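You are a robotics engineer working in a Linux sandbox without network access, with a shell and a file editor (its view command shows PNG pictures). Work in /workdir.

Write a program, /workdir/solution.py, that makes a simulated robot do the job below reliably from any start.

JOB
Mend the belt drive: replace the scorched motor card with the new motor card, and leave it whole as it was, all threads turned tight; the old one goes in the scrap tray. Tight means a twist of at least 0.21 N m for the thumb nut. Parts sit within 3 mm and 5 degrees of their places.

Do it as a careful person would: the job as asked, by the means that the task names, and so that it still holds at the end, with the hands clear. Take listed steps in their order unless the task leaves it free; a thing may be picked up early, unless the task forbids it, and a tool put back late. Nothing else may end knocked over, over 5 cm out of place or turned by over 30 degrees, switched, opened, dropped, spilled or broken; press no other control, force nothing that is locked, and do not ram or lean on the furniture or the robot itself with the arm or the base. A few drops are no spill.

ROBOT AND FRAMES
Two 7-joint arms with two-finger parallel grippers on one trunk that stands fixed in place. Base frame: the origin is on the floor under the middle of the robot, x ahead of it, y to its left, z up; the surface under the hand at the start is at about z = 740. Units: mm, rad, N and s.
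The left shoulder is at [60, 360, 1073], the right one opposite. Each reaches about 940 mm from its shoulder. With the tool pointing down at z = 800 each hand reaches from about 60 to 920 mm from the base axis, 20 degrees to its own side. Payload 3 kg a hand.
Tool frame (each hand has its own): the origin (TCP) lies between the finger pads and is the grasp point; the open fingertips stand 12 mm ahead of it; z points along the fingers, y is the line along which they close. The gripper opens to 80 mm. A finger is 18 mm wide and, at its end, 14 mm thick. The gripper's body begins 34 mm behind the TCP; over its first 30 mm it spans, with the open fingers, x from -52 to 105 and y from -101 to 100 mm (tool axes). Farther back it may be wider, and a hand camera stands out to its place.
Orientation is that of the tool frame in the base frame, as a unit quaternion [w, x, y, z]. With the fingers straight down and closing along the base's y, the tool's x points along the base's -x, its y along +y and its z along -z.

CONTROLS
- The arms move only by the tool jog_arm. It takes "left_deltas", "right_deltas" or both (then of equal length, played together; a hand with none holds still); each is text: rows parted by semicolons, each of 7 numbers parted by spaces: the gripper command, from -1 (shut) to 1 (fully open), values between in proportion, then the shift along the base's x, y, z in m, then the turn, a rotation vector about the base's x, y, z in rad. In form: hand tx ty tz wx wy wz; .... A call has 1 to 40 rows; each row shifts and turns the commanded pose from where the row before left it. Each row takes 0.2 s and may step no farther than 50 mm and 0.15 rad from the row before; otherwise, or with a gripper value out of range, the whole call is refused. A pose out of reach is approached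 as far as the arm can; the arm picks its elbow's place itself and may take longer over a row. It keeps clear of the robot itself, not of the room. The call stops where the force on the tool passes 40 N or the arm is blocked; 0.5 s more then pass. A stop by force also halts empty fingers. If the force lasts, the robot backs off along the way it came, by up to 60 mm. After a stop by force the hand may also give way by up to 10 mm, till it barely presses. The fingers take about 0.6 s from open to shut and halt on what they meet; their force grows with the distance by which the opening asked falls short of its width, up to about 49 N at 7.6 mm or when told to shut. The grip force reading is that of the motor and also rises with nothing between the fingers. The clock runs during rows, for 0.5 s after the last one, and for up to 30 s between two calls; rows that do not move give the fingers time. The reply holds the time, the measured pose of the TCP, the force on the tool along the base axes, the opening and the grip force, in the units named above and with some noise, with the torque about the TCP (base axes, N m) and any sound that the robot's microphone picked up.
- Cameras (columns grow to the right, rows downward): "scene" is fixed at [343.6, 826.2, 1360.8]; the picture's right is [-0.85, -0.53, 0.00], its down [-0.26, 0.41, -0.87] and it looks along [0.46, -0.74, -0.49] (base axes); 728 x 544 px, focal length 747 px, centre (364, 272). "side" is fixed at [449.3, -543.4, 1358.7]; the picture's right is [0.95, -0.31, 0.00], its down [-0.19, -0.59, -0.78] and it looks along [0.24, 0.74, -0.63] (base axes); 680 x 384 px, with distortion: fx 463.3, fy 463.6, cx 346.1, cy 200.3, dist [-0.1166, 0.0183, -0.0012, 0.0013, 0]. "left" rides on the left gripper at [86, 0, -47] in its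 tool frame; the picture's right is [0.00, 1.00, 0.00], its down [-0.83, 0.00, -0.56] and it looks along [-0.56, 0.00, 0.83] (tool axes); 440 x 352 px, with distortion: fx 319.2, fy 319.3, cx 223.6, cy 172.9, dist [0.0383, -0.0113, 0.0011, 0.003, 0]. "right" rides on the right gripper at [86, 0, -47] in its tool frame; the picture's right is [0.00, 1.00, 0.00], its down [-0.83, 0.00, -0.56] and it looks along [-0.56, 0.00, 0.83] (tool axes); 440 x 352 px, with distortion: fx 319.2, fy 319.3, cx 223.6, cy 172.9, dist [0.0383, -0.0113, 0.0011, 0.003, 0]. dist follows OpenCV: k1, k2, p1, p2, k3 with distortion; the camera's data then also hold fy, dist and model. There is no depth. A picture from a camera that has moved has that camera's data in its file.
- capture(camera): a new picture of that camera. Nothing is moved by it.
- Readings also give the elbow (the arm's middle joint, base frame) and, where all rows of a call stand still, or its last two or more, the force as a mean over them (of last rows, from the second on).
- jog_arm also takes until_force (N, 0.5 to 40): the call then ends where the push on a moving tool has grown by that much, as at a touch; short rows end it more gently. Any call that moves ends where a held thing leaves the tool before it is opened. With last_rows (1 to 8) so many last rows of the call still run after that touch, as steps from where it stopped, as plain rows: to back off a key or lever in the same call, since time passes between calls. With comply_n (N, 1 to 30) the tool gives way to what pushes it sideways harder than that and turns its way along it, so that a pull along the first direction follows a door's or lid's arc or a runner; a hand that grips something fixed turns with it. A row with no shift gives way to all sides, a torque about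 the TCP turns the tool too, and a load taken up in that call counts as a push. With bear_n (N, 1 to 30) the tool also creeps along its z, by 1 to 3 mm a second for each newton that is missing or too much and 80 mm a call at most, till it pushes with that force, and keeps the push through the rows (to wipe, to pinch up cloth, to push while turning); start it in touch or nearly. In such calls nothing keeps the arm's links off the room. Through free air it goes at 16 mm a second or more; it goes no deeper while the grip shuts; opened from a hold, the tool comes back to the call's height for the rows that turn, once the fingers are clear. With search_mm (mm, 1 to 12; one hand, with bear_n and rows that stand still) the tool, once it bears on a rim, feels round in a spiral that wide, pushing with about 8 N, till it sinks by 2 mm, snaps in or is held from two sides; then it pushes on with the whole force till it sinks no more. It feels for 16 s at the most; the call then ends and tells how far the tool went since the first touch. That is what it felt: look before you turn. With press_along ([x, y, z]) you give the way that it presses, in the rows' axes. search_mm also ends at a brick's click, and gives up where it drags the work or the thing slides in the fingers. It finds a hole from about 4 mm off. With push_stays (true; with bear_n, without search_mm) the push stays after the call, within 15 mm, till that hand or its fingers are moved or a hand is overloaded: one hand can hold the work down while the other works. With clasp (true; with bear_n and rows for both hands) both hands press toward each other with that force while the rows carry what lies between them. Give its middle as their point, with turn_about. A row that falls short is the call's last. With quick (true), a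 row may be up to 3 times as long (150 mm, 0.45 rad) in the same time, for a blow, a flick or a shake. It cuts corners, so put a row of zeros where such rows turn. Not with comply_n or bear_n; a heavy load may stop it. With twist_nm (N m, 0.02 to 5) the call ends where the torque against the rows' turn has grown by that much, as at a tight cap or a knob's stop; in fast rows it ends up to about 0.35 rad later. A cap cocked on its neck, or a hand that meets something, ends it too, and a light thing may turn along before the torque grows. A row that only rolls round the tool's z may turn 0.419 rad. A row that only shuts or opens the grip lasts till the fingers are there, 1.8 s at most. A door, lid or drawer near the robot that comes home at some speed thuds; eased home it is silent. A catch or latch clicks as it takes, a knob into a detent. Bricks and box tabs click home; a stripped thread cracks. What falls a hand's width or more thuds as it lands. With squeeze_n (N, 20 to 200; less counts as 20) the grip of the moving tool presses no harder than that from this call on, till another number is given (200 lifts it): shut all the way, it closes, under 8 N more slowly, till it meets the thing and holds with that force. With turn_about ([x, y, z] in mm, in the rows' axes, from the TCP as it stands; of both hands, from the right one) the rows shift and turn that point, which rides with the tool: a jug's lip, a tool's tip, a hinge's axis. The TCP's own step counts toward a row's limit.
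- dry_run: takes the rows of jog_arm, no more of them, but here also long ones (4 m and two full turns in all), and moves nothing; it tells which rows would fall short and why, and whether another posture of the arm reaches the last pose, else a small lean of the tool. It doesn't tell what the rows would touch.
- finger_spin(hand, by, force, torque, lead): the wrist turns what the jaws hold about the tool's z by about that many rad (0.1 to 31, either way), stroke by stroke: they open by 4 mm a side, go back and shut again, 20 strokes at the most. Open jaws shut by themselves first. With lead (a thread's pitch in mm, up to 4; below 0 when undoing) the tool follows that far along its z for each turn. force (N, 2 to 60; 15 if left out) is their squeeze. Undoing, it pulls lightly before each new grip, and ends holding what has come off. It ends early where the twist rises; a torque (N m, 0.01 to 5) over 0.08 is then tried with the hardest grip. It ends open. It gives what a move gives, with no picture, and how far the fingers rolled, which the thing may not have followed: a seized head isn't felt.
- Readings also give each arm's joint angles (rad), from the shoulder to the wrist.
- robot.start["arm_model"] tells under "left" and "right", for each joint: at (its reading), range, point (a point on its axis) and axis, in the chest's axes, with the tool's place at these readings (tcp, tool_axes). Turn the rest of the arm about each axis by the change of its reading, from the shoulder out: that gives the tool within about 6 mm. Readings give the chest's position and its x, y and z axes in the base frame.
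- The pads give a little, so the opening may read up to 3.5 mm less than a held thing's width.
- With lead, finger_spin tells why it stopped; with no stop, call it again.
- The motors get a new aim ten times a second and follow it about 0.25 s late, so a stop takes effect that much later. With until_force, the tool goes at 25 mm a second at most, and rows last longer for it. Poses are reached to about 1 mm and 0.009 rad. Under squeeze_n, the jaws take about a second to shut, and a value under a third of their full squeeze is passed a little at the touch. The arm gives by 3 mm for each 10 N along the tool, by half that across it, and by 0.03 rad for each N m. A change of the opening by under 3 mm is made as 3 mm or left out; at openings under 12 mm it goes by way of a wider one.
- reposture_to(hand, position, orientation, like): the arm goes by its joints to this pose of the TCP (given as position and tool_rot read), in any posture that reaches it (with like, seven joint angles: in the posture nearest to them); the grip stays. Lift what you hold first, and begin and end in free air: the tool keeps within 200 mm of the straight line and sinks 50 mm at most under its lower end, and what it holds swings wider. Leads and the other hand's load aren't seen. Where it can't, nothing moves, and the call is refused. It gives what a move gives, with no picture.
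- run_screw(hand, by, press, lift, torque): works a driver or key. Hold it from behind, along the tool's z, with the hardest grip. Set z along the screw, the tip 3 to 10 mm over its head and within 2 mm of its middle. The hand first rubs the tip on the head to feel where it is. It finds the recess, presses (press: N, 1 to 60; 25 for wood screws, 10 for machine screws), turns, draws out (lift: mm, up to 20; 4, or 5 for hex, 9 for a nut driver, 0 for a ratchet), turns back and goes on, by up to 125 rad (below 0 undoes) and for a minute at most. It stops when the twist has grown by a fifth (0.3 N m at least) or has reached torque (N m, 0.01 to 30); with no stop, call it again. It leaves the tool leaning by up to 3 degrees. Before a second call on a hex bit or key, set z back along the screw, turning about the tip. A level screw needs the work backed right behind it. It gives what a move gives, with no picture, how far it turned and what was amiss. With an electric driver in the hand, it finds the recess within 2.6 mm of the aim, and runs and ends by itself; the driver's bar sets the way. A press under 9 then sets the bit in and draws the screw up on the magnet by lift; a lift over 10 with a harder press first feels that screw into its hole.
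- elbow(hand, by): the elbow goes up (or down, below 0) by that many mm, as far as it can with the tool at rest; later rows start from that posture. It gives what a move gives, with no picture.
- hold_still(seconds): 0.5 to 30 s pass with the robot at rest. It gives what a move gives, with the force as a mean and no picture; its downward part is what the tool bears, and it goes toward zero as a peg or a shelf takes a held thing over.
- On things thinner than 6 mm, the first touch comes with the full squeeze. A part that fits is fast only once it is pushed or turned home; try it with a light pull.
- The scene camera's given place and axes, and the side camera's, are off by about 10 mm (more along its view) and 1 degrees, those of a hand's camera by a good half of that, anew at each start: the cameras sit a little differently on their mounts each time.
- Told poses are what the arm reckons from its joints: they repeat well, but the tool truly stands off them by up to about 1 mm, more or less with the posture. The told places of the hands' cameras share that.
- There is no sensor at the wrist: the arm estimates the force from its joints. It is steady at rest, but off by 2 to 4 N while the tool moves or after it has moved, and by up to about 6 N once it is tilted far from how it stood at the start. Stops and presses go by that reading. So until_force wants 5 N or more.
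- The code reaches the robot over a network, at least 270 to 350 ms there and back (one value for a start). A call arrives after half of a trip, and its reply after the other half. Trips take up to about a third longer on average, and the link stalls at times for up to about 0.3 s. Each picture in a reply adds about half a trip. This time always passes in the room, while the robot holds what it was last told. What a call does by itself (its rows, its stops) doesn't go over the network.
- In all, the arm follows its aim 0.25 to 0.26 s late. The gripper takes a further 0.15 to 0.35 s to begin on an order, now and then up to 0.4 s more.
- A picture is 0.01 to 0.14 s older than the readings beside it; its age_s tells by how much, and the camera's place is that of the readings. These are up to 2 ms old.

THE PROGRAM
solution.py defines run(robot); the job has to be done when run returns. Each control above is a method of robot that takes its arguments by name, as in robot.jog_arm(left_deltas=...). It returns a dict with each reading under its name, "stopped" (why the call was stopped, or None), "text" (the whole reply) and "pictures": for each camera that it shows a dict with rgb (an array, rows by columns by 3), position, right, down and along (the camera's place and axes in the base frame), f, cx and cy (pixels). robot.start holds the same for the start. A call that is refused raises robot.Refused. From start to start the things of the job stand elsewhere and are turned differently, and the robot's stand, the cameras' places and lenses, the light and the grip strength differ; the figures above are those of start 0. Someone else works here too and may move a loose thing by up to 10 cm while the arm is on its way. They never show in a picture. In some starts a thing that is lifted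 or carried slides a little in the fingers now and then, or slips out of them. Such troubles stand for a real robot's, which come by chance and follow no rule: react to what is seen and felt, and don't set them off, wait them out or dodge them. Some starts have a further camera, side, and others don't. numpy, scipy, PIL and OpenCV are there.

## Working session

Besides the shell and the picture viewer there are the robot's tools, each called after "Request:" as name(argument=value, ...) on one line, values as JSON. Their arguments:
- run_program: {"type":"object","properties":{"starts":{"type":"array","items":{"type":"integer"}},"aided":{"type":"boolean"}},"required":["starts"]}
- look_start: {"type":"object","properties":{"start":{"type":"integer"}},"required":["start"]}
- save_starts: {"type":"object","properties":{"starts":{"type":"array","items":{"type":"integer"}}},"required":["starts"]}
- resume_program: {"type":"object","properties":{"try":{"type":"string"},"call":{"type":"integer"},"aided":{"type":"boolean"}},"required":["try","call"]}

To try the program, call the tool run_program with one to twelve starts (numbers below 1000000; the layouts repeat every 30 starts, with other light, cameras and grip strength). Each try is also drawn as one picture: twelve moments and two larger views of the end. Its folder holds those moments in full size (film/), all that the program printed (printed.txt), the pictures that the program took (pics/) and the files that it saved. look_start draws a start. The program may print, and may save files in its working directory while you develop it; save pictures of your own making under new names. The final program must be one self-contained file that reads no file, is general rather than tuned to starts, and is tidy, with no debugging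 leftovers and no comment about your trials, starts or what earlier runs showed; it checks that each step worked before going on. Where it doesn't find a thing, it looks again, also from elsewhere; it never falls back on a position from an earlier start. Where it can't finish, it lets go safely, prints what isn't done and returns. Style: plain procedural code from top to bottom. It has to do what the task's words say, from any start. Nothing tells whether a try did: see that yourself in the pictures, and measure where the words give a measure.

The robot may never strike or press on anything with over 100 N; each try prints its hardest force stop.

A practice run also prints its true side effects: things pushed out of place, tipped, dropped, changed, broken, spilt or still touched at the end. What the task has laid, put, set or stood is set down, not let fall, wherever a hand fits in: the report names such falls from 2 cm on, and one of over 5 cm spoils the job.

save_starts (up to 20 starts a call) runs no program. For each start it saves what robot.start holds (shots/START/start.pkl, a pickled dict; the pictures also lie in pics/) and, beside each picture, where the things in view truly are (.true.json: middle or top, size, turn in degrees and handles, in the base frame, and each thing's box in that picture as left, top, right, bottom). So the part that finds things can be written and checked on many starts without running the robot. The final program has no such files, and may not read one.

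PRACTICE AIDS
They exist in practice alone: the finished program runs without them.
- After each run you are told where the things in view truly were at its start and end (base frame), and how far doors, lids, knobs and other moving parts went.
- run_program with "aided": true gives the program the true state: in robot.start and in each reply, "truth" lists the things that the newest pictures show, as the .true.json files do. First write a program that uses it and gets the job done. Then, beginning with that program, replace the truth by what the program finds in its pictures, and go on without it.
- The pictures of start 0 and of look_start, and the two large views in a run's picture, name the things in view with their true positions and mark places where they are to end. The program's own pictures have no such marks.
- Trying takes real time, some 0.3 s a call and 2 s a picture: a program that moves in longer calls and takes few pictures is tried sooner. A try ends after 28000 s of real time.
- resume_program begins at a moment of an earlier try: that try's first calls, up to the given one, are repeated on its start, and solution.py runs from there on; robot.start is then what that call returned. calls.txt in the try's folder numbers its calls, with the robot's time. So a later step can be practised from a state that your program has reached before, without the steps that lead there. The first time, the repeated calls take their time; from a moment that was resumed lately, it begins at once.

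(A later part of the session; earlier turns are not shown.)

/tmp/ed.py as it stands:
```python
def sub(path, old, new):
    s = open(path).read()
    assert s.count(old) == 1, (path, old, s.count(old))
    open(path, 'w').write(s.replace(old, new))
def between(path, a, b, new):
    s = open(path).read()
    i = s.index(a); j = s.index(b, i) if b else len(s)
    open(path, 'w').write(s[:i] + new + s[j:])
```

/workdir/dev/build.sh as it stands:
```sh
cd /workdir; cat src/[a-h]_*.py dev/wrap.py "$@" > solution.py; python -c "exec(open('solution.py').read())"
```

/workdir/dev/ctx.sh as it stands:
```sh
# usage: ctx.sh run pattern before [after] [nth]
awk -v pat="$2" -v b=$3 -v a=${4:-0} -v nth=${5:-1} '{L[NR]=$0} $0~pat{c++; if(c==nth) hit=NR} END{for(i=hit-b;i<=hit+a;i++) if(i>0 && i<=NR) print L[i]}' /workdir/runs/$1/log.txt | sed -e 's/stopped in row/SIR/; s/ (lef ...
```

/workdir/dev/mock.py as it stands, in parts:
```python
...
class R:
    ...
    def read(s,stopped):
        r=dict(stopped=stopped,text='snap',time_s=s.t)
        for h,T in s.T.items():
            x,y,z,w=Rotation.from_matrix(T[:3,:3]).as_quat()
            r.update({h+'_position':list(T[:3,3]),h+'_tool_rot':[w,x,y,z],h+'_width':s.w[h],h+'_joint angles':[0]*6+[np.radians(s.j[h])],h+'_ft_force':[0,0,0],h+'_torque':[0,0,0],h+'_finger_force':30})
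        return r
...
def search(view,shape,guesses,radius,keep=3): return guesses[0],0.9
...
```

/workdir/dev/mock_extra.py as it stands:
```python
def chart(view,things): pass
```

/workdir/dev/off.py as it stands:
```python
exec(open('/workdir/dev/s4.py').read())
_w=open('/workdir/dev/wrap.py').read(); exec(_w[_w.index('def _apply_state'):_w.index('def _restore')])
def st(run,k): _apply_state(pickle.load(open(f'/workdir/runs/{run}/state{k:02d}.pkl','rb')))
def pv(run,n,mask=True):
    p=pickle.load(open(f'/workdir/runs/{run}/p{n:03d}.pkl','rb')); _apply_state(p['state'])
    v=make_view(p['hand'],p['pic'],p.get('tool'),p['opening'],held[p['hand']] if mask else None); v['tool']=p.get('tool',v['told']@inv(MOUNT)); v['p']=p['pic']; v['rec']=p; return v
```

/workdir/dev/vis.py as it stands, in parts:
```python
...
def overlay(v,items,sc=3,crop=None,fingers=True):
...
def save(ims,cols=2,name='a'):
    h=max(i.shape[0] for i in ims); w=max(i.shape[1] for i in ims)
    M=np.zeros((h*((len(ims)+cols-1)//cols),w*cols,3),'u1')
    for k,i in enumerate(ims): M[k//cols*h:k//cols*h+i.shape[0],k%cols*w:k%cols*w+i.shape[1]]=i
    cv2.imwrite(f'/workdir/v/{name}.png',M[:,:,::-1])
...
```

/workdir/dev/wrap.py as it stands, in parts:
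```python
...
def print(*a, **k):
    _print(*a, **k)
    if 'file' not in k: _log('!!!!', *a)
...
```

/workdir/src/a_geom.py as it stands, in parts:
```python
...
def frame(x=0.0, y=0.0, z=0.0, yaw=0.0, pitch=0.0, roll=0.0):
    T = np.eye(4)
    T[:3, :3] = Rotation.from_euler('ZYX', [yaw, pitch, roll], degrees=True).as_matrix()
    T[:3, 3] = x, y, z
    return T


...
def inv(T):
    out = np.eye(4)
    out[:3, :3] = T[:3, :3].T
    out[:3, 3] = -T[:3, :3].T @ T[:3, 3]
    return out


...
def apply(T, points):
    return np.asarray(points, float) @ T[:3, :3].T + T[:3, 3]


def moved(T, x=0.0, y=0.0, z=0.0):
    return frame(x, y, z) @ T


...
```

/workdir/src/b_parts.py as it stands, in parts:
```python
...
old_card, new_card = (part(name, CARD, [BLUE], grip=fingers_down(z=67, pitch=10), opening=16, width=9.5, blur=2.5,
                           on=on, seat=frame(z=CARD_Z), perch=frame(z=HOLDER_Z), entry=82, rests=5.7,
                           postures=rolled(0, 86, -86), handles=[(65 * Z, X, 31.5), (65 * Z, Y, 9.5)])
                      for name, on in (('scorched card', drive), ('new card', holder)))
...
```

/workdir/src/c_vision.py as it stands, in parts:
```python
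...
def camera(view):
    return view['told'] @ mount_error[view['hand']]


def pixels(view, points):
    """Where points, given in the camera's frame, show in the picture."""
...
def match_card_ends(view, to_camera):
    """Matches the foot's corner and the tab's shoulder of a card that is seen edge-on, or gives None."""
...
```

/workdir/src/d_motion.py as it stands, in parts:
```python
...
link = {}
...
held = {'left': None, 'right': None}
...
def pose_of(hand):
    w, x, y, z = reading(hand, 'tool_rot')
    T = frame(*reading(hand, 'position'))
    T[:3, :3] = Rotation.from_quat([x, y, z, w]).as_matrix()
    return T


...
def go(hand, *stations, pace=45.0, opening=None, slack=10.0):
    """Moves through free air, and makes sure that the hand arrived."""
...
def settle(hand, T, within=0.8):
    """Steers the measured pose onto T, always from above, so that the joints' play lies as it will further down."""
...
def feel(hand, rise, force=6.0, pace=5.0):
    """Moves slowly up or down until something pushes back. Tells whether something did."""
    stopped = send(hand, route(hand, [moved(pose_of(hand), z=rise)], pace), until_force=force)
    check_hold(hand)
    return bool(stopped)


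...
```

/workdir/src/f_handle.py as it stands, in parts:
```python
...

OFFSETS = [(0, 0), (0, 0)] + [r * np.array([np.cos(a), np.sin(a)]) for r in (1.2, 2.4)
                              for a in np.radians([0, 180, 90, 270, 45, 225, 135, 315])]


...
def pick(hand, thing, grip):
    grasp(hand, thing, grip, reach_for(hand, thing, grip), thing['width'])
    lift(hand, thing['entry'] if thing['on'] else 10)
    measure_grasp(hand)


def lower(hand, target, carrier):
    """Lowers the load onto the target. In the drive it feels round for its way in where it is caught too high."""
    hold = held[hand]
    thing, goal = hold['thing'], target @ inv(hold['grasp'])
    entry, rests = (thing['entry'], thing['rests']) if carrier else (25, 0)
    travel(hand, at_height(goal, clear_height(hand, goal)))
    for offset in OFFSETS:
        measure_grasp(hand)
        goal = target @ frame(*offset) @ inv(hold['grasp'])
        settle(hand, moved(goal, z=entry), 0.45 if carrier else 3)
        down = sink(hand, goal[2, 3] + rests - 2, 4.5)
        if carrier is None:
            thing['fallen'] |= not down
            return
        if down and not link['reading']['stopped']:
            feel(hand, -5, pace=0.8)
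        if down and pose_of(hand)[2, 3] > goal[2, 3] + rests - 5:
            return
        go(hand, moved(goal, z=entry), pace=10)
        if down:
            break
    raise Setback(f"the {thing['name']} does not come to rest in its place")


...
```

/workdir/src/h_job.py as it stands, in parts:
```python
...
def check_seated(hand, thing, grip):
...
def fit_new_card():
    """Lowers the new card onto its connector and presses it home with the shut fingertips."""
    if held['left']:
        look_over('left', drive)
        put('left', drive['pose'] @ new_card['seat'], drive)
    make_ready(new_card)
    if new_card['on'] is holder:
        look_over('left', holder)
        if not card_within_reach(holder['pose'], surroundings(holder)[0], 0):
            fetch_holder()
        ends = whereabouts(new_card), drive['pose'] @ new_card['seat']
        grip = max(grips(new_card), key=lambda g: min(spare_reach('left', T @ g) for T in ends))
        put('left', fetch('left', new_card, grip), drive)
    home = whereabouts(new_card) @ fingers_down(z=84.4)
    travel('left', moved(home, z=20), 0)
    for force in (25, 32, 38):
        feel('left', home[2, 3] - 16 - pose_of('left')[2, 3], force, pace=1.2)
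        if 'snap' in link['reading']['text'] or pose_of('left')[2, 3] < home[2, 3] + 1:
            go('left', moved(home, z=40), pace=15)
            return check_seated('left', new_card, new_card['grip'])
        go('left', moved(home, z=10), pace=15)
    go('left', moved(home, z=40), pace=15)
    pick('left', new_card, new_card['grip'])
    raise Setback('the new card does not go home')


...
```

```bash
cd /workdir; cat > /tmp/p1.py <<'EOF'
exec(open('/tmp/ed.py').read())
between('src/h_job.py', "    for force in (25, 32, 38):", "    pick('left', new_card, new_card['grip'])", '''    for force in (28, 33, 38):
        feel('left', home[2, 3] - 18 - pose_of('left')[2, 3], force, pace=1.2)
        snapped = 'snap' in link['reading']['text'] or pose_of('left')[2, 3] < home[2, 3] + 1
        go('left', moved(home, z=40), pace=15, slack=25)
        if snapped:
            return check_seated('left', new_card, new_card['grip'])
        settle('left', moved(home, z=12))
''')
sub('src/h_job.py', "    pick('left', new_card, new_card['grip'])\n", "    go('left', moved(home, z=40), pace=15)\n    pick('left', new_card, new_card['grip'])\n")
sub('src/f_handle.py', '''OFFSETS = [(0, 0), (0, 0)] + [r * np.array([np.cos(a), np.sin(a)]) for r in (1.2, 2.4)
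                              for a in np.radians([0, 180, 90, 270, 45, 225, 135, 315])]
''', '''RING = [apply(frame(yaw=angle), X) for angle in (0, 180, 90, 270, 45, 225, 135, 315)]
OFFSETS = ([frame()] * 2 + [frame(*1.2 * way) for way in RING] + [frame(yaw=1.5), frame(yaw=-1.5)]
           + [frame(*2.4 * way) for way in RING])
''')
sub('src/f_handle.py', "goal = target @ frame(*offset) @ inv(hold['grasp'])", "goal = target @ offset @ inv(hold['grasp'])")
EOF
python /tmp/p1.py; sed -n '/^def fit_new_card/,/^def set_up/p' src/h_job.py | tail -18; python dev/mock.py 014_start37 dev/mock_extra.py | tail -3; sh dev/build.sh
```

```text
        ends = whereabouts(new_card), drive['pose'] @ new_card['seat']
        grip = max(grips(new_card), key=lambda g: min(spare_reach('left', T @ g) for T in ends))
        put('left', fetch('left', new_card, grip), drive)
    home = whereabouts(new_card) @ fingers_down(z=84.4)
    travel('left', moved(home, z=20), 0)
    for force in (28, 33, 38):
        feel('left', home[2, 3] - 18 - pose_of('left')[2, 3], force, pace=1.2)
        snapped = 'snap' in link['reading']['text'] or pose_of('left')[2, 3] < home[2, 3] + 1
        go('left', moved(home, z=40), pace=15, slack=25)
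        if snapped:
            return check_seated('left', new_card, new_card['grip'])
        settle('left', moved(home, z=12))
    go('left', moved(home, z=40), pace=15)
    pick('left', new_card, new_card['grip'])
    raise Setback('the new card does not go home')


def set_up():
  882  309 return_drive 
  914  321 withdraw 
end 918.300000000031 323
```

Request:
run_program(starts=[72,73,74,75,76,77,78,79,80,81,82,83], aided=true)

```text
start 72: the program ran to its end; ended at 1284 s after 506 calls; force stops 0; side effects: none; picture: runs/030_start72/film.png
truly, at the start (base frame, mm): drive chassis middle [809.0, 118.0, 810.0], turned -140.0 degrees; drive cover middle [809.0, 118.0, 842.0], turned -140.0 degrees; motor card middle [740.0, 415.0, 781.0], turned -75.0 degrees; thumb nut middle [867.0, 168.0, 878.0], turned -140.0 degrees; thumb nut middle [750.0, 69.0, 878.0], turned -140.0 degrees; scrap top [841.0, -231.0, 744.0], turned -75.0 degrees; card holder middle [740.0, 415.0, 752.0], turned -75.0 degrees
truly, at the end (base frame, mm): drive chassis middle [807.0, 118.0, 810.0], turned -139.0 degrees; drive cover middle [807.0, 118.0, 842.0], turned -140.0 degrees; motor card middle [807.0, 118.0, 791.0], turned -139.0 degrees; thumb nut middle [866.0, 169.0, 878.0], turned -138.0 degrees; thumb nut middle [749.0, 68.0, 878.0], turned -114.0 degrees; scorched motor card middle [858.0, -229.0, 747.0], turned -72.0 degrees; scrap top [841.0, -231.0, 744.0], turned -75.0 degrees; loupe middle [610.0, -680.0, 767.0], turned -90.0 degrees; swab tube middle [618.0, -750.0, 782.0], turned -90.0 degrees
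Setback: the card comb slipped out of the fingers.
Setback: the card comb is no longer between the fingers.
sim 1284 real 2626 calls 506 pics 110

start 73: the program ran to its end; ended at 1223 s after 483 calls; force stops 0; side effects: none; picture: runs/030_start73/film.png
truly, at the start (base frame, mm): drive chassis middle [769.0, 107.0, 810.0], turned -112.0 degrees; drive cover middle [769.0, 107.0, 842.0], turned -112.0 degrees; motor card middle [774.0, 396.0, 781.0], turned -82.0 degrees; thumb nut middle [798.0, 178.0, 878.0], turned -112.0 degrees; thumb nut middle [740.0, 36.0, 878.0], turned -112.0 degrees; scrap top [756.0, -166.0, 744.0], turned -83.0 degrees; scrap tray middle [756.0, -166.0, 752.0], turned -83.0 degrees; card holder middle [774.0, 396.0, 752.0], turned -82.0 degrees
truly, at the end (base frame, mm): drive chassis middle [769.0, 105.0, 810.0], turned -113.0 degrees; drive cover middle [769.0, 105.0, 842.0], turned -112.0 degrees; motor card middle [769.0, 104.0, 791.0], turned -113.0 degrees; thumb nut middle [799.0, 176.0, 878.0], turned -111.0 degrees; thumb nut middle [740.0, 33.0, 878.0], turned -90.0 degrees; scorched motor card middle [774.0, -163.0, 747.0], turned -84.0 degrees; scrap top [756.0, -166.0, 744.0], turned -83.0 degrees; loupe middle [610.0, -680.0, 767.0], turned -90.0 degrees; swab tube middle [618.0, -750.0, 782.0], turned -90.0 degrees
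sim 1223 real 2495 calls 483 pics 100

start 74: the program ran to its end; ended at 2658 s after 1449 calls; force stops 0; side effects: dr motor card is still touched; picture: runs/030_start74/film.png
truly, at the start (base frame, mm): drive chassis middle [756.0, 147.0, 810.0], turned -67.0 degrees; drive cover middle [756.0, 147.0, 842.0], turned -67.0 degrees; motor card middle [918.0, 299.0, 781.0], turned -115.0 degrees; thumb nut middle [726.0, 218.0, 878.0], turned -67.0 degrees; thumb nut middle [785.0, 75.0, 878.0], turned -67.0 degrees; scrap top [793.0, -229.0, 744.0], turned -57.0 degrees
truly, at the end (base frame, mm): drive chassis middle [659.0, -28.0, 810.0], turned -100.0 degrees; card comb middle [657.0, -263.0, 749.0], turned -180.0 degrees; fan plate middle [716.0, 179.0, 750.0], turned -90.0 degrees; drive cover middle [704.0, -419.0, 794.0], turned 0.0 degrees; speed card middle [689.0, -33.0, 791.0], turned -99.0 degrees; motor card middle [651.0, -58.0, 943.0], turned -99.0 degrees; brake card middle [630.0, -23.0, 791.0], turned -99.0 degrees; thumb nut middle [657.0, -419.0, 830.0], turned 53.0 degrees; thumb nut middle [750.0, -419.0, 830.0], turned 73.0 degrees; scorched motor card middle [810.0, -217.0, 747.0], turned -58.0 degrees; scrap top [793.0, -229.0, 744.0], turned -57.0 degrees; scrap tray middle [793.0, -229.0, 752.0], turned -57.0 degrees
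Setback: the new card does not come to rest in its place.
Setback: the new card does not come to rest in its place.
Setback: the new card does not come to rest in its place.
Setback: the new card does not come to rest in its place.
Setback: the new card does not come to rest in its place.
Setback: the new card does not come to rest in its place.
Setback: the new card does not come to rest in its place.
Setback: the new card does not come to rest in its place.
Setback: there is no room to put the new card down.
Setback: there is no room to put the new card down.
Setback: there is no room to put the new card down.
Setback: there is no room to put the new card down.
Setback: there is no room to put the new card down.
Setback: there is no room to put the new card down.
Setback: there is no room to put the new card down.
Setback: there is no room to put the new card down.
Not done: fit the new card; refit the card comb; refit the card comb; refit the fan plate; refit the air filter; refit the cover; refit a thumb nut; refit a thumb nut; put the card holder back; put the drive back.
sim 2658 real 5213 calls 1449 pics 214

start 75: the program ran to its end; ended at 924 s after 287 calls; force stops 0; side effects: none; picture: runs/030_start75/film.png
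truly, at the start (base frame, mm): drive chassis middle [730.0, 115.0, 810.0], turned -142.0 degrees; drive cover middle [730.0, 115.0, 842.0], turned -142.0 degrees; motor card middle [874.0, 354.0, 781.0], turned -86.0 degrees; thumb nut middle [790.0, 162.0, 878.0], turned -142.0 degrees; thumb nut middle [669.0, 68.0, 878.0], turned -142.0 degrees; scrap top [727.0, -115.0, 744.0], turned 21.0 degrees; scrap tray middle [727.0, -115.0, 752.0], turned 21.0 degrees
truly, at the end (base frame, mm): drive chassis middle [625.0, 62.0, 810.0], turned -91.0 degrees; card comb middle [632.0, -469.0, 749.0], turned -90.0 degrees; card comb middle [728.0, -264.0, 749.0], turned 0.0 degrees; fan plate middle [620.0, -324.0, 750.0], turned -90.0 degrees; drive cover middle [631.0, 277.0, 794.0], turned -90.0 degrees; speed card middle [655.0, 61.0, 791.0], turned -91.0 degrees; motor card middle [794.0, 276.0, 755.0], turned -104.0 degrees; brake card middle [595.0, 62.0, 791.0], turned -91.0 degrees; thumb nut middle [633.0, 324.0, 830.0], turned -46.0 degrees; thumb nut middle [631.0, 231.0, 830.0], turned -38.0 degrees; scorched motor card middle [721.0, -95.0, 747.0], turned 22.0 degrees; scrap top [727.0, -115.0, 744.0], turned 21.0 degrees; loupe middle [610.0, -730.0, 767.0], turned -90.0 degrees
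Setback: the new card slipped out of the fingers.
Setback: the new card cannot be taken where it lies.
Setback: the new card cannot be taken where it lies.
Setback: the new card cannot be taken where it lies.
Setback: the new card cannot be taken where it lies.
Setback: the new card cannot be taken where it lies.
Setback: the new card cannot be taken where it lies.
Setback: the new card cannot be taken where it lies.
Not done: fit the new card; refit the card comb; refit the card comb; refit the fan plate; refit the air filter; refit the cover; refit a thumb nut; refit a thumb nut; put the card holder back; put the drive back.
sim 924 real 1828 calls 287 pics 69

start 76: the program ran to its end; ended at 1206 s after 478 calls; force stops 0; side effects: none; picture: runs/030_start76/film.png
truly, at the start (base frame, mm): drive chassis middle [714.0, 143.0, 810.0], turned -102.0 degrees; drive cover middle [714.0, 143.0, 842.0], turned -102.0 degrees; motor card middle [802.0, 367.0, 781.0], turned -67.0 degrees; thumb nut middle [730.0, 218.0, 878.0], turned -102.0 degrees; thumb nut middle [698.0, 67.0, 878.0], turned -102.0 degrees; scrap top [853.0, -192.0, 744.0], turned -119.0 degrees; card holder middle [802.0, 367.0, 752.0], turned -67.0 degrees
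truly, at the end (base frame, mm): drive chassis middle [715.0, 143.0, 810.0], turned -102.0 degrees; drive cover middle [716.0, 143.0, 842.0], turned -102.0 degrees; motor card middle [715.0, 143.0, 791.0], turned -102.0 degrees; thumb nut middle [731.0, 218.0, 878.0], turned -87.0 degrees; thumb nut middle [699.0, 68.0, 878.0], turned -72.0 degrees; scorched motor card middle [872.0, -202.0, 747.0], turned -119.0 degrees; scrap top [853.0, -192.0, 744.0], turned -119.0 degrees; loupe middle [610.0, -680.0, 767.0], turned -90.0 degrees; swab tube middle [618.0, -750.0, 782.0], turned -90.0 degrees
sim 1206 real 2492 calls 478 pics 99

start 77: the program ran to its end; ended at 1459 s after 571 calls; force stops 0; side effects: none; picture: runs/030_start77/film.png
truly, at the start (base frame, mm): drive chassis middle [760.0, 70.0, 810.0], turned -69.0 degrees; drive cover middle [760.0, 70.0, 842.0], turned -69.0 degrees; motor card middle [817.0, 366.0, 781.0], turned -57.0 degrees; thumb nut middle [732.0, 142.0, 878.0], turned -69.0 degrees; thumb nut middle [787.0, -2.0, 878.0], turned -69.0 degrees; scrap top [876.0, -295.0, 744.0], turned -62.0 degrees
truly, at the end (base frame, mm): drive chassis middle [760.0, 68.0, 810.0], turned -69.0 degrees; drive cover middle [761.0, 69.0, 842.0], turned -70.0 degrees; motor card middle [760.0, 68.0, 791.0], turned -70.0 degrees; thumb nut middle [733.0, 141.0, 878.0], turned 70.0 degrees; thumb nut middle [787.0, -4.0, 878.0], turned -59.0 degrees; scorched motor card middle [894.0, -285.0, 747.0], turned -62.0 degrees; scrap top [876.0, -295.0, 744.0], turned -62.0 degrees
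Setback: the thumb nut slipped out of the fingers.
sim 1459 real 2862 calls 571 pics 121

start 78: the program ran to its end; ended at 1220 s after 485 calls; force stops 0; side effects: none; picture: runs/030_start78/film.png
truly, at the start (base frame, mm): drive chassis middle [743.0, 113.0, 810.0], turned -68.0 degrees; drive cover middle [743.0, 113.0, 842.0], turned -68.0 degrees; motor card middle [800.0, 482.0, 781.0], turned -98.0 degrees; thumb nut middle [714.0, 184.0, 878.0], turned -68.0 degrees; thumb nut middle [772.0, 42.0, 878.0], turned -68.0 degrees; scrap top [840.0, -188.0, 744.0], turned -86.0 degrees
truly, at the end (base frame, mm): drive chassis middle [744.0, 113.0, 810.0], turned -68.0 degrees; drive cover middle [744.0, 113.0, 842.0], turned -68.0 degrees; motor card middle [744.0, 112.0, 791.0], turned -68.0 degrees; thumb nut middle [715.0, 184.0, 878.0], turned -60.0 degrees; thumb nut middle [773.0, 41.0, 878.0], turned -46.0 degrees; scorched motor card middle [861.0, -188.0, 747.0], turned -86.0 degrees; scrap top [840.0, -188.0, 744.0], turned -86.0 degrees; loupe middle [610.0, -630.0, 767.0], turned -90.0 degrees; swab tube middle [618.0, -700.0, 782.0], turned -90.0 degrees; air blower middle [683.0, -635.0, 801.0], turned -90.0 degrees
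Setback: the air filter slipped out of the fingers.
Setback: the card comb slipped out of the fingers.
sim 1220 real 2638 calls 485 pics 106

start 79: the program ran to its end; ended at 1271 s after 486 calls; force stops 0; side effects: none; picture: runs/030_start79/film.png
truly, at the start (base frame, mm): drive chassis middle [768.0, 50.0, 810.0], turned -112.0 degrees; drive cover middle [768.0, 50.0, 842.0], turned -112.0 degrees; motor card middle [730.0, 357.0, 781.0], turned -82.0 degrees; thumb nut middle [797.0, 121.0, 878.0], turned -112.0 degrees; thumb nut middle [739.0, -21.0, 878.0], turned -112.0 degrees; scrap top [790.0, -160.0, 744.0], turned 19.0 degrees; card holder middle [730.0, 357.0, 752.0], turned -82.0 degrees; scrap tray middle [790.0, -160.0, 752.0], turned 19.0 degrees
truly, at the end (base frame, mm): drive chassis middle [767.0, 48.0, 810.0], turned -113.0 degrees; drive cover middle [767.0, 49.0, 842.0], turned -112.0 degrees; motor card middle [767.0, 48.0, 791.0], turned -113.0 degrees; thumb nut middle [796.0, 119.0, 878.0], turned -106.0 degrees; thumb nut middle [737.0, -23.0, 878.0], turned -108.0 degrees; scorched motor card middle [785.0, -143.0, 747.0], turned 21.0 degrees; scrap top [790.0, -160.0, 744.0], turned 19.0 degrees
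Setback: the fingers did not get round the air filter.
Setback: the air filter cannot be taken where it lies.
sim 1271 real 2699 calls 486 pics 108

start 80: the program ran to its end; ended at 1438 s after 585 calls; force stops 0; side effects: none; picture: runs/030_start80/film.png
truly, at the start (base frame, mm): drive chassis middle [744.0, 124.0, 810.0], turned -135.0 degrees; drive cover middle [744.0, 124.0, 842.0], turned -135.0 degrees; motor card middle [746.0, 358.0, 781.0], turned -57.0 degrees; thumb nut middle [798.0, 178.0, 878.0], turned -135.0 degrees; thumb nut middle [689.0, 70.0, 878.0], turned -135.0 degrees; scrap top [794.0, -203.0, 744.0], turned -53.0 degrees; scrap tray middle [794.0, -203.0, 752.0], turned -53.0 degrees
truly, at the end (base frame, mm): drive chassis middle [743.0, 125.0, 810.0], turned -136.0 degrees; drive cover middle [744.0, 124.0, 842.0], turned -136.0 degrees; motor card middle [743.0, 125.0, 791.0], turned -136.0 degrees; thumb nut middle [798.0, 179.0, 878.0], turned -159.0 degrees; thumb nut middle [688.0, 71.0, 878.0], turned -106.0 degrees; scorched motor card middle [810.0, -191.0, 747.0], turned -52.0 degrees; scrap top [794.0, -203.0, 744.0], turned -53.0 degrees; loupe middle [610.0, -730.0, 767.0], turned -90.0 degrees
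Setback: the card comb is no longer between the fingers.
sim 1438 real 2853 calls 585 pics 120

start 81: the program ran to its end; ended at 1354 s after 555 calls; force stops 1, the hardest at 40 N; side effects: none; picture: runs/030_start81/film.png
truly, at the start (base frame, mm): drive chassis middle [772.0, 157.0, 810.0], turned -84.0 degrees; drive cover middle [772.0, 157.0, 842.0], turned -84.0 degrees; motor card middle [951.0, 339.0, 781.0], turned -55.0 degrees; thumb nut middle [763.0, 233.0, 878.0], turned -84.0 degrees; thumb nut middle [780.0, 80.0, 878.0], turned -84.0 degrees; scrap top [823.0, -254.0, 744.0], turned -87.0 degrees; scrap tray middle [823.0, -254.0, 752.0], turned -87.0 degrees
truly, at the end (base frame, mm): drive chassis middle [772.0, 156.0, 810.0], turned -84.0 degrees; drive cover middle [772.0, 157.0, 842.0], turned -84.0 degrees; motor card middle [772.0, 156.0, 791.0], turned -84.0 degrees; thumb nut middle [764.0, 233.0, 878.0], turned -93.0 degrees; thumb nut middle [780.0, 80.0, 878.0], turned -56.0 degrees; scorched motor card middle [842.0, -252.0, 747.0], turned -85.0 degrees; scrap top [823.0, -254.0, 744.0], turned -87.0 degrees
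sim 1354 real 2769 calls 555 pics 109

start 82: the program ran to its end; ended at 1369 s after 536 calls; force stops 1, the hardest at 40 N; side effects: none; picture: runs/030_start82/film.png
truly, at the start (base frame, mm): drive chassis middle [822.0, 255.0, 810.0], turned -119.0 degrees; drive cover middle [822.0, 255.0, 842.0], turned -119.0 degrees; motor card middle [942.0, 483.0, 781.0], turned -65.0 degrees; thumb nut middle [859.0, 323.0, 878.0], turned -119.0 degrees; thumb nut middle [784.0, 188.0, 878.0], turned -119.0 degrees; scrap top [810.0, 24.0, 744.0], turned -166.0 degrees
truly, at the end (base frame, mm): drive chassis middle [821.0, 254.0, 810.0], turned -118.0 degrees; drive cover middle [822.0, 255.0, 842.0], turned -119.0 degrees; motor card middle [821.0, 254.0, 791.0], turned -118.0 degrees; thumb nut middle [858.0, 322.0, 878.0], turned -147.0 degrees; thumb nut middle [785.0, 187.0, 878.0], turned -118.0 degrees; scorched motor card middle [818.0, 9.0, 747.0], turned -160.0 degrees; scrap top [810.0, 24.0, 744.0], turned -166.0 degrees; loupe middle [660.0, -630.0, 767.0], turned -90.0 degrees
sim 1369 real 2737 calls 536 pics 109

start 83: the program ran to its end; ended at 1722 s after 655 calls; force stops 0; side effects: none; picture: runs/030_start83/film.png
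truly, at the start (base frame, mm): drive chassis middle [690.0, 129.0, 810.0], turned -127.0 degrees; drive cover middle [690.0, 129.0, 842.0], turned -127.0 degrees; motor card middle [857.0, 279.0, 781.0], turned -93.0 degrees; thumb nut middle [737.0, 190.0, 878.0], turned -127.0 degrees; thumb nut middle [644.0, 67.0, 878.0], turned -127.0 degrees; scrap top [781.0, -160.0, 744.0], turned 72.0 degrees; scrap tray middle [781.0, -160.0, 752.0], turned 72.0 degrees
truly, at the end (base frame, mm): drive chassis middle [690.0, 126.0, 810.0], turned -127.0 degrees; drive cover middle [689.0, 126.0, 842.0], turned -127.0 degrees; motor card middle [690.0, 126.0, 791.0], turned -127.0 degrees; thumb nut middle [736.0, 187.0, 878.0], turned -133.0 degrees; thumb nut middle [644.0, 64.0, 878.0], turned -108.0 degrees; scorched motor card middle [800.0, -166.0, 747.0], turned -107.0 degrees; scrap top [781.0, -160.0, 744.0], turned 72.0 degrees
Setback: the card comb slipped out of the fingers.
solution.py:2033: UserWarning: Gimbal lock detected. Setting third angle to zero since it is not possible to uniquely determine all angles.
  if after: after(r, *a, **k)
Setback: the card comb is no longer between the fingers.
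Setback: the card comb slipped out of the fingers.
sim 1722 real 3257 calls 655 pics 142
```

```bash
cd /workdir; sh dev/ctx.sh 030_start74 'STEP 12' 0 44 1 150 | grep -v "PIC\|scorched"; grep "work spot\|calibrate " runs/030_start74/log.txt
```

```text
==== STEP 12 fit_new_card  t=588 call=227
#228 r go<travel<travel [399.4, -519.8, 1099.3] y0 l0 e -0.6 0.2 -0.7|-0.1 0.0 0.2 F 1 -1 -0 Tz 0.09 w 79.5 0.1 j-23 
#229 l go<travel<inspect [792.2, 358.6, 963.8] y-0 l10 e 0.4 -0.3 0.2|-0.2 0.1 -0.0 F 0 -0 2 Tz 0.12 w 79.5 0.1 j-1 
   recognise card holder True (826.9 359.0 740.0|-114.4 0.0 0.0) edge 0.86 like 0.67 share 1.00
     TRUE card holder [827.0, 356.0, 752.0] -115.0 0 [740.0, 764.0]
#231 l go<travel<inspect [670.9, -21.7, 933.8] y-91 l10 e -0.7 0.4 -0.8|-0.0 -0.0 -0.2 F 1 -1 1 Tz 0.0 w 79.5 0.1 j-48 
   recognise drive True (672.5 -19.2 740.0|-89.8 0.0 0.0) edge 0.70 like 0.37 share 0.98
     TRUE drive chassis [672.0, -21.0, 810.0] -90.0 0 [740.0, 881.0]
#233 l go<travel<inspect [826.8, 359.4, 935.2] y-114 l10 e -0.1 0.4 0.6|-0.2 0.2 0.2 F -0 -2 1 Tz -0.01 w 79.5 0.1 j-104 
   recognise card holder True (826.9 358.2 740.0|-114.5 0.0 0.0) edge 0.90 like 0.51 share 1.00
     TRUE card holder [827.0, 356.0, 752.0] -115.0 0 [740.0, 764.0]
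#235 l go<descend<reach_for [827.7, 358.4, 871.8] y-115 l10 e 0.8 -0.4 -0.2|0.1 -0.3 -0.3 F 0 -1 2 Tz -0.02 w 16.2 0.0 j-102 
#236 l go<settle<descend [826.6, 359.2, 834.4] y-114 l10 e -0.3 0.4 0.4|0.0 0.3 0.2 F -1 -1 1 Tz 0.12 w 16.2 0.0 j-101 
#237 l feel<sink<descend [826.5, 359.0, 812.1] y-114 l10 e -0.1 -0.2 0.1|0.0 -0.0 0.0 F -1 -2 2 Tz 0.2 w 16.2 0.1 j-101 
#238 l set_jaws<grasp<pick [826.7, 358.9, 812.3] y-114 l10 e 0.2 -0.1 0.2|-0.1 -0.1 -0.1 F 0 -2 2 Tz 0.13 w 9.6 42.9 j-101 
   took new card (826.9 358.8 745.0|-114.5 0.0 0.0) [-0.05  0.    0.29  0.    0.17  0.  ]
#239 l feel<lift<pick [826.8, 359.0, 894.3] y-114 l10 e 0.1 0.1 0.0|0.1 0.1 0.1 F 0 -1 0 Tz -0.21 w 9.2 42.8 j-103 
#240 l go<lift<pick [826.6, 359.5, 977.0] y-114 l10 e -0.2 0.5 -0.4|-0.0 -0.2 -0.0 F -0 -1 1 Tz -0.08 w 9.2 42.9 j-104 
   grasp new card [ 3.48 -0.   -3.27  0.    4.66 -0.  ] ['0.63', '0.38', '0.33', '0.87'] (829.8 367.1 914.0|-114.2 4.6 -0.1)
     TRUE motor card [826.0, 358.0, 946.0] -114.0 0 [910.0, 982.0]
#242 l go<travel<lower [672.3, -23.5, 973.5] y-90 l6 e -0.3 -1.1 0.1|0.3 0.1 -0.1 F -0 -0 1 Tz 0.0 w 9.2 42.7 j-50 
   grasp new card [ 3.48 -0.   -3.27  0.    4.66 -0.  ] ['0.63', '0.38', '0.33', '0.87'] (672.2 -20.1 910.1|-89.8 0.3 -0.1)
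     TRUE motor card [671.0, -27.0, 942.0] -90.0 4 [901.0, 984.0]
#244 l go<settle<lower [674.5, -21.4, 900.9] y-89 l5 e 1.9 1.0 0.5|-0.2 -0.4 0.3 F 2 -1 2 Tz 0.45 w 9.2 42.6 j-49 
#245 l go<settle<lower [673.6, -21.4, 901.4] y-89 l5 e 1.0 1.0 1.0|-0.3 -0.0 0.5 F 5 0 4 Tz 0.54 w 9.6 42.9 j-49 
#246 l go<settle<lower [673.6, -22.3, 900.6] y-90 l6 e 1.0 0.1 0.2|0.2 -0.0 0.3 F 8 1 3 Tz 0.69 w 9.6 43.2 j-49 
#247 l go<settle<lower [673.1, -22.2, 900.4] y-90 l5 e 0.5 0.2 -0.0|-0.1 -0.1 0.3 F 10 -1 3 Tz 0.71 w 9.6 43.3 j-49 
#248 l feel<sink<lower [673.3, -22.2, 892.9] y-89 l5 e 0.2 0.0 70.8|-0.2 -0.1 0.2 F 2 -1 0 Tz 0.2 w 9.6 43.3 j-49 ['SIR 7: FORCE
#249 l feel<sink<lower [673.6, -22.6, 877.7] y-89 l5 e 0.3 -0.4 55.6|-0.5 -0.0 0.3 F 1 -0 2 Tz 0.21 w 9.6 42.7 j-48 ['SIR 25: FORCE
#250 l go<lower<put [673.3, -21.0, 899.5] y-89 l6 e 0.7 1.4 -0.9|0.7 -0.1 0.4 F 6 -0 -1 Tz 0.22 w 9.6 42.8 j-48 
   grasp new card [ 3.48 -0.   -3.27  0.    4.66 -0.  ] ['0.63', '0.38', '0.33', '0.87'] (673.4 -17.0 836.1|-89.4 0.7 0.1)
     TRUE motor card [673.0, -28.0, 869.0] -89.0 12 [819.0, 918.0]
#252 l go<settle<lower [673.4, -21.3, 900.0] y-90 l5 e 0.8 1.1 -0.4|0.1 -0.1 -0.2 F 8 1 -2 Tz 0.34 w 9.6 43.1 j-49 
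#253 l go<settle<lower [673.4, -22.7, 903.8] y-90 l5 e 0.8 -0.3 3.4|-0.4 -0.2 -0.2 F 8 1 2 Tz 0.44 w 9.6 43.3 j-49 
#254 l go<settle<lower [672.4, -23.4, 900.7] y-89 l5 e -0.2 -1.0 0.3|-0.1 -0.1 0.6 F 9 -1 3 Tz 0.58 w 9.6 43.3 j-49 
#255 l go<settle<lower [672.6, -22.8, 900.6] y-90 l5 e 0.0 -0.4 0.2|-0.3 -0.0 -0.2 F 8 -2 3 Tz 0.63 w 9.6 42.7 j-49 
   calibrate (-2.9 7.6 -9.5|-1.2 0.8 -0.1) (756.4 148.2 740.0|-67.1 0.0 0.0) 0.95
   work spot (672.0 -20.0 740.0|-90.0 0.0 0.0)
   calibrate (-0.8 7.8 -4.3|-0.1 0.2 0.4) (671.6 -21.9 740.0|-90.1 0.0 0.0) 0.95
```

```bash
cd /workdir; sh dev/ctx.sh 030_start75 'slipped' 8 16 1 170 | grep -v "PIC\|scorched"; for s in 81 82; do grep -h "40 N" -B2 -A1 runs/030_start$s/log.txt | cut -c1-200; done
```

```text
     TRUE card holder [836.0, 355.0, 752.0] -87.0 0 [740.0, 764.0]
#225 l go<descend<reach_for [835.9, 354.8, 871.2] y-87 l10 e -0.0 0.9 -0.8|-0.2 0.1 0.1 F 1 1 0 Tz 0.11 w 15.9 0.1 j-76 
#226 l go<settle<descend [835.7, 353.2, 834.3] y-87 l10 e -0.2 -0.7 0.3|0.3 -0.4 0.2 F 1 3 1 Tz 0.28 w 15.9 0.0 j-75 
#227 l feel<sink<descend [835.6, 353.1, 812.2] y-87 l10 e -0.1 -0.1 0.2|0.0 0.0 -0.0 F -0 1 0 Tz 0.34 w 15.9 0.1 j-74 
#228 l set_jaws<grasp<pick [835.6, 353.1, 812.5] y-87 l10 e 0.0 0.0 0.3|0.0 0.0 0.0 F -0 1 0 Tz 0.33 w 9.6 39.1 j-74 
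   took new card (835.9 353.9 745.0|-86.9 0.0 0.0) [ 0.68  0.    0.63  0.   -0.3   0.  ]
#229 l feel<lift<pick [835.3, 353.0, 894.4] y-87 l10 e -0.3 -0.1 -0.1|0.0 0.0 -0.0 F 1 1 -1 Tz 0.06 w 9.6 38.8 j-76 
#230 l go<lift<pick [835.1, 353.9, 977.3] y-87 l10 e -0.2 0.9 -0.2|0.0 0.0 -0.0 F 0 0 -1 Tz -0.05 w 0.0 30.6 j-78 ['heard: thud', 'SIR 6: the held thing left the tool
!!!! Setback: the new card slipped out of the fingers.
#231 l set_jaws<recover [835.1, 353.9, 977.3] y-87 l10 e 0.0 0.0 0.0|0.0 0.0 0.0 F 0 0 -1 Tz -0.05 w 9.9 0.1 j-78 
#232 l go<travel<look_round [780.4, 355.1, 1005.8] y-0 l10 e 0.2 0.0 -0.8|-0.1 -0.0 0.1 F 0 1 0 Tz 0.17 w 80.1 0.0 j1 
#234 l go<travel<look_round [816.0, 303.5, 1007.2] y70 l10 e -0.1 0.4 0.6|0.1 -0.0 -0.1 F 1 1 -0 Tz 0.14 w 80.1 0.0 j68 
#236 l go<travel<look_round [816.6, 406.1, 1007.0] y-70 l10 e -0.2 -0.5 0.4|0.2 -0.0 0.0 F 0 2 -0 Tz 0.2 w 80.1 0.2 j-67 
   locate new card 3 3 0.71 (849.5 321.5 741.1|89.9 -0.0 -86.0)
     TRUE motor card [813.0, 324.0, 758.0] -90.0 110 [737.0, 778.0]
   rescue new card None
   shove new card ('left', '(787.9 411.1 754.5|-0.0 0.0 180.0)', array([ -0., -50.,   0.]))
#238 l go<travel<shove [788.4, 411.4, 844.2] y-180 l0 e 0.5 0.3 -0.3|0.2 0.1 0.1 F 1 2 0 Tz 0.17 w 0.0 29.5 j-171 
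#239 l go<settle<shove [787.7, 410.9, 779.2] y-180 l0 e -0.2 -0.2 -0.3|-0.3 -0.0 0.2 F 1 1 1 Tz 0.12 w 0.0 29.3 j-171 
#240 l feel<sink<shove [787.8, 411.0, 755.2] y-180 l0 e 0.1 0.1 0.7|-0.0 -0.0 -0.0 F 1 2 1 Tz 0.1 w 0.0 28.9 j-171 
#241 l shove<make_ready<fit_new_card [788.0, 360.6, 755.2] y-180 l0 e 0.2 -0.4 0.0|-0.0 -0.0 0.0 F -0 2 1 Tz 0.0 w 0.0 29.7 j-167 
#525 1283/2640 l feel<return_holder [797.2, 302.0, 755.1] y13 l20 e 0.3 0.6 6.2|-0.1 -0.0 -0.0 F 0 -1 3 Tz 0.0 w 79.7 0.0 j3 54 1 36 ['stopped in row 20 (left hand): FORCE, as far along as t']
#526 1284/2640 l go<return_holder [797.2, 302.0, 757.4] y13 l20 e 0.0 0.0 -0.7|0.1 0.0 0.0 F 0 -1 1 Tz 0.01 w 79.7 0.0 j3 54 1 36 
#527 1286/2643 l return_holder [824.0, 305.2, 757.6] y15 l20 e -71.7 -15.3 0.2|0.2 0.2 -4.6 F -0 -1 1 Tz 0.19 w 79.7 0.0 j3 58 1 36 ['stopped in row 10 (left hand): the force on the tool passed its li
#528 1288/2644 l go<return_holder [814.0, 303.3, 787.2] y15 l20 e -0.1 -0.0 -0.4|-0.0 0.0 0.0 F 1 -2 0 Tz 0.15 w 79.7 0.1 j3 52 1 36 
#497 1272/2585 l feel<return_holder [759.0, 435.6, 754.7] y24 l20 e -0.2 0.2 5.8|-0.1 -0.0 -0.0 F 1 0 1 Tz 0.07 w 79.6 0.1 j4 50 -10 23 ['stopped in row 22 (left hand): FORCE, as far along as t']
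#498 1273/2586 l go<return_holder [759.2, 435.7, 757.6] y24 l20 e 0.2 0.1 -0.1|0.1 0.0 0.0 F 1 -0 -0 Tz 0.05 w 79.6 0.1 j4 50 -10 23 
#499 1277/2589 l return_holder [808.5, 446.4, 758.0] y24 l20 e -80.1 -17.3 0.4|0.2 0.0 -0.2 F 2 -1 2 Tz 0.03 w 79.6 0.1 j2 56 -9 22 ['stopped in row 16 (left hand): the force on the tool passed its li
#500 1279/2591 l go<return_holder [795.9, 443.6, 787.5] y24 l20 e 0.4 0.0 -0.5|0.0 -0.1 -0.0 F 2 -0 0 Tz -0.11 w 79.6 0.0 j3 50 -10 22 
```

```bash
cd /workdir; sh dev/ctx.sh 030_start74 'STEP 12' 0 60 1 100 | grep "PIC.*measure_grasp" | head -4; cat > dev/t9.py <<'EOF'
exec(open('/workdir/dev/off.py').read())
import re
run='030_start74'
L=open(f'runs/{run}/log.txt').read().split('\n')
i0=[i for i,l in enumerate(L) if 'STEP 12' in l][0]
ns=[int(re.search(r'PIC (\d+)',l).group(1)) for l in L[i0:i0+80] if 'PIC' in l and 'measure_grasp' in l][:4]
ims=[]
for n in ns:
    v=pv(run,n,False); h=held['left']
    T=v['tool']@inv(h['grip'])
    ims.append(np.ascontiguousarray(overlay(v,[(new_card['shape'],T)] if n==ns[0] else [],2)[:,220:660]))
    m=match_card_ends(v,inv(camera(v))@T); print(n,m and m['target'], pixels(v,apply(inv(camera(v))@T,[[68.5,0,0],[16,0,57.4],[-68.5,0,0],[-16,0,57.4]])).round(1).tolist())
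save(ims,4)
EOF
python dev/t9.py
```

```text
#241 PIC 47 left measure_grasp<pick<fetch
#243 PIC 48 left measure_grasp<lower<put
#251 PIC 49 left measure_grasp<lower<put
#259 PIC 50 left measure_grasp<lower<put
47 [[230.21  17.5 ]
 [228.4  232.5 ]] [[222.7, 296.7], [225.9, 309.3], [230.2, 41.3], [228.4, 232.3]]
48 [[229.58   4.5 ]
 [228.13 231.5 ]] [[222.3, 296.8], [225.6, 309.7], [229.6, 42.8], [228.1, 233.3]]
49 [[229.22  20.5 ]
 [227.89 230.5 ]] [[222.7, 296.5], [225.7, 309.4], [229.2, 41.8], [227.9, 232.7]]
50 [[230.19  14.5 ]
 [228.68 230.5 ]] [[222.8, 296.1], [226.2, 308.5], [230.2, 41.6], [228.7, 231.9]]
```

View /workdir/v/a.png

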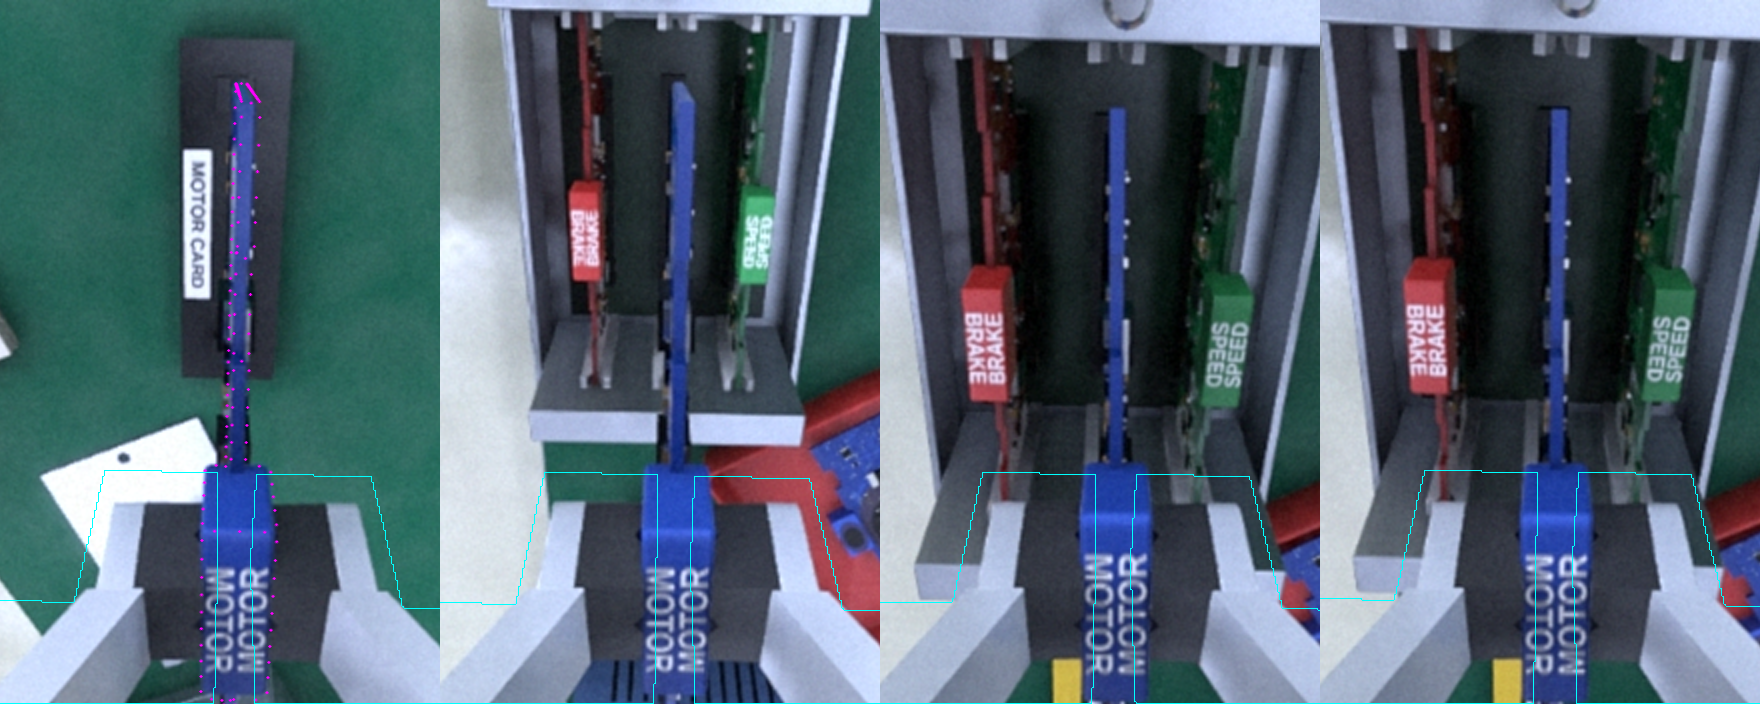

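```bash
cd /workdir; grep -n "PIC" runs/030_start75/log.txt | sed -n '44,56p' | cut -c1-70; grep "locate\|TRUE motor" runs/030_start75/log.txt | sed -n '1,12p' | cut -c1-100; cat > dev/t9.py <<'EOF'
exec(open('/workdir/dev/off.py').read())
import re
run='030_start75'
L=open(f'runs/{run}/log.txt').read().split('\n')
ns=[int(re.search(r'PIC (\d+)',l).group(1)) for l in L if 'PIC' in l and 'look_round' in l][:6]
ims=[]
for n in ns:
    v=pv(run,n,False)
    ims.append(cv2.resize(np.ascontiguousarray(v['p']['rgb'][70:290,90:350]),None,fx=2.3,fy=2.3,interpolation=cv2.INTER_CUBIC))
save(ims,3)
EOF
python dev/t9.py
```

```text
314:#222 PIC 44 left inspect<fetch<fit_new_card
318:#224 PIC 45 left inspect<reach_for<pick
331:#233 PIC 46 left look_round<find_part<make_ready
333:#235 PIC 47 left look_round<find_part<make_ready
335:#237 PIC 48 left look_round<find_part<make_ready
348:#245 PIC 49 left look_round<find_part<make_ready
350:#247 PIC 50 left look_round<find_part<make_ready
352:#249 PIC 51 left look_round<find_part<make_ready
363:#251 PIC 52 left look_round<find_part<make_ready
365:#253 PIC 53 left look_round<find_part<make_ready
367:#255 PIC 54 left look_round<find_part<make_ready
378:#257 PIC 55 left look_round<find_part<make_ready
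380:#259 PIC 56 left look_round<find_part<make_ready
   locate new card 3 3 0.71 (849.5 321.5 741.1|89.9 -0.0 -86.0)
     TRUE motor card [813.0, 324.0, 758.0] -90.0 110 [737.0, 778.0]
   locate new card 3 3 0.66 (828.5 264.2 758.8|75.9 -6.0 -101.4)
     TRUE motor card [794.0, 276.0, 755.0] -104.0 103 [733.0, 776.0]
   locate new card 3 8 0.59 (773.5 272.8 740.4|74.0 0.0 22.0)
     TRUE motor card [794.0, 276.0, 755.0] -104.0 103 [733.0, 776.0]
   locate new card 3 3 0.67 (829.4 264.7 741.1|75.4 0.0 -86.0)
     TRUE motor card [794.0, 276.0, 755.0] -104.0 103 [733.0, 776.0]
   locate new card 3 8 0.52 (769.2 260.8 765.7|73.9 22.0 0.0)
     TRUE motor card [794.0, 276.0, 755.0] -104.0 103 [733.0, 776.0]
   locate new card 3 3 0.67 (829.4 264.9 741.1|75.5 0.0 -86.0)
     TRUE motor card [794.0, 276.0, 755.0] -104.0 103 [733.0, 776.0]
```

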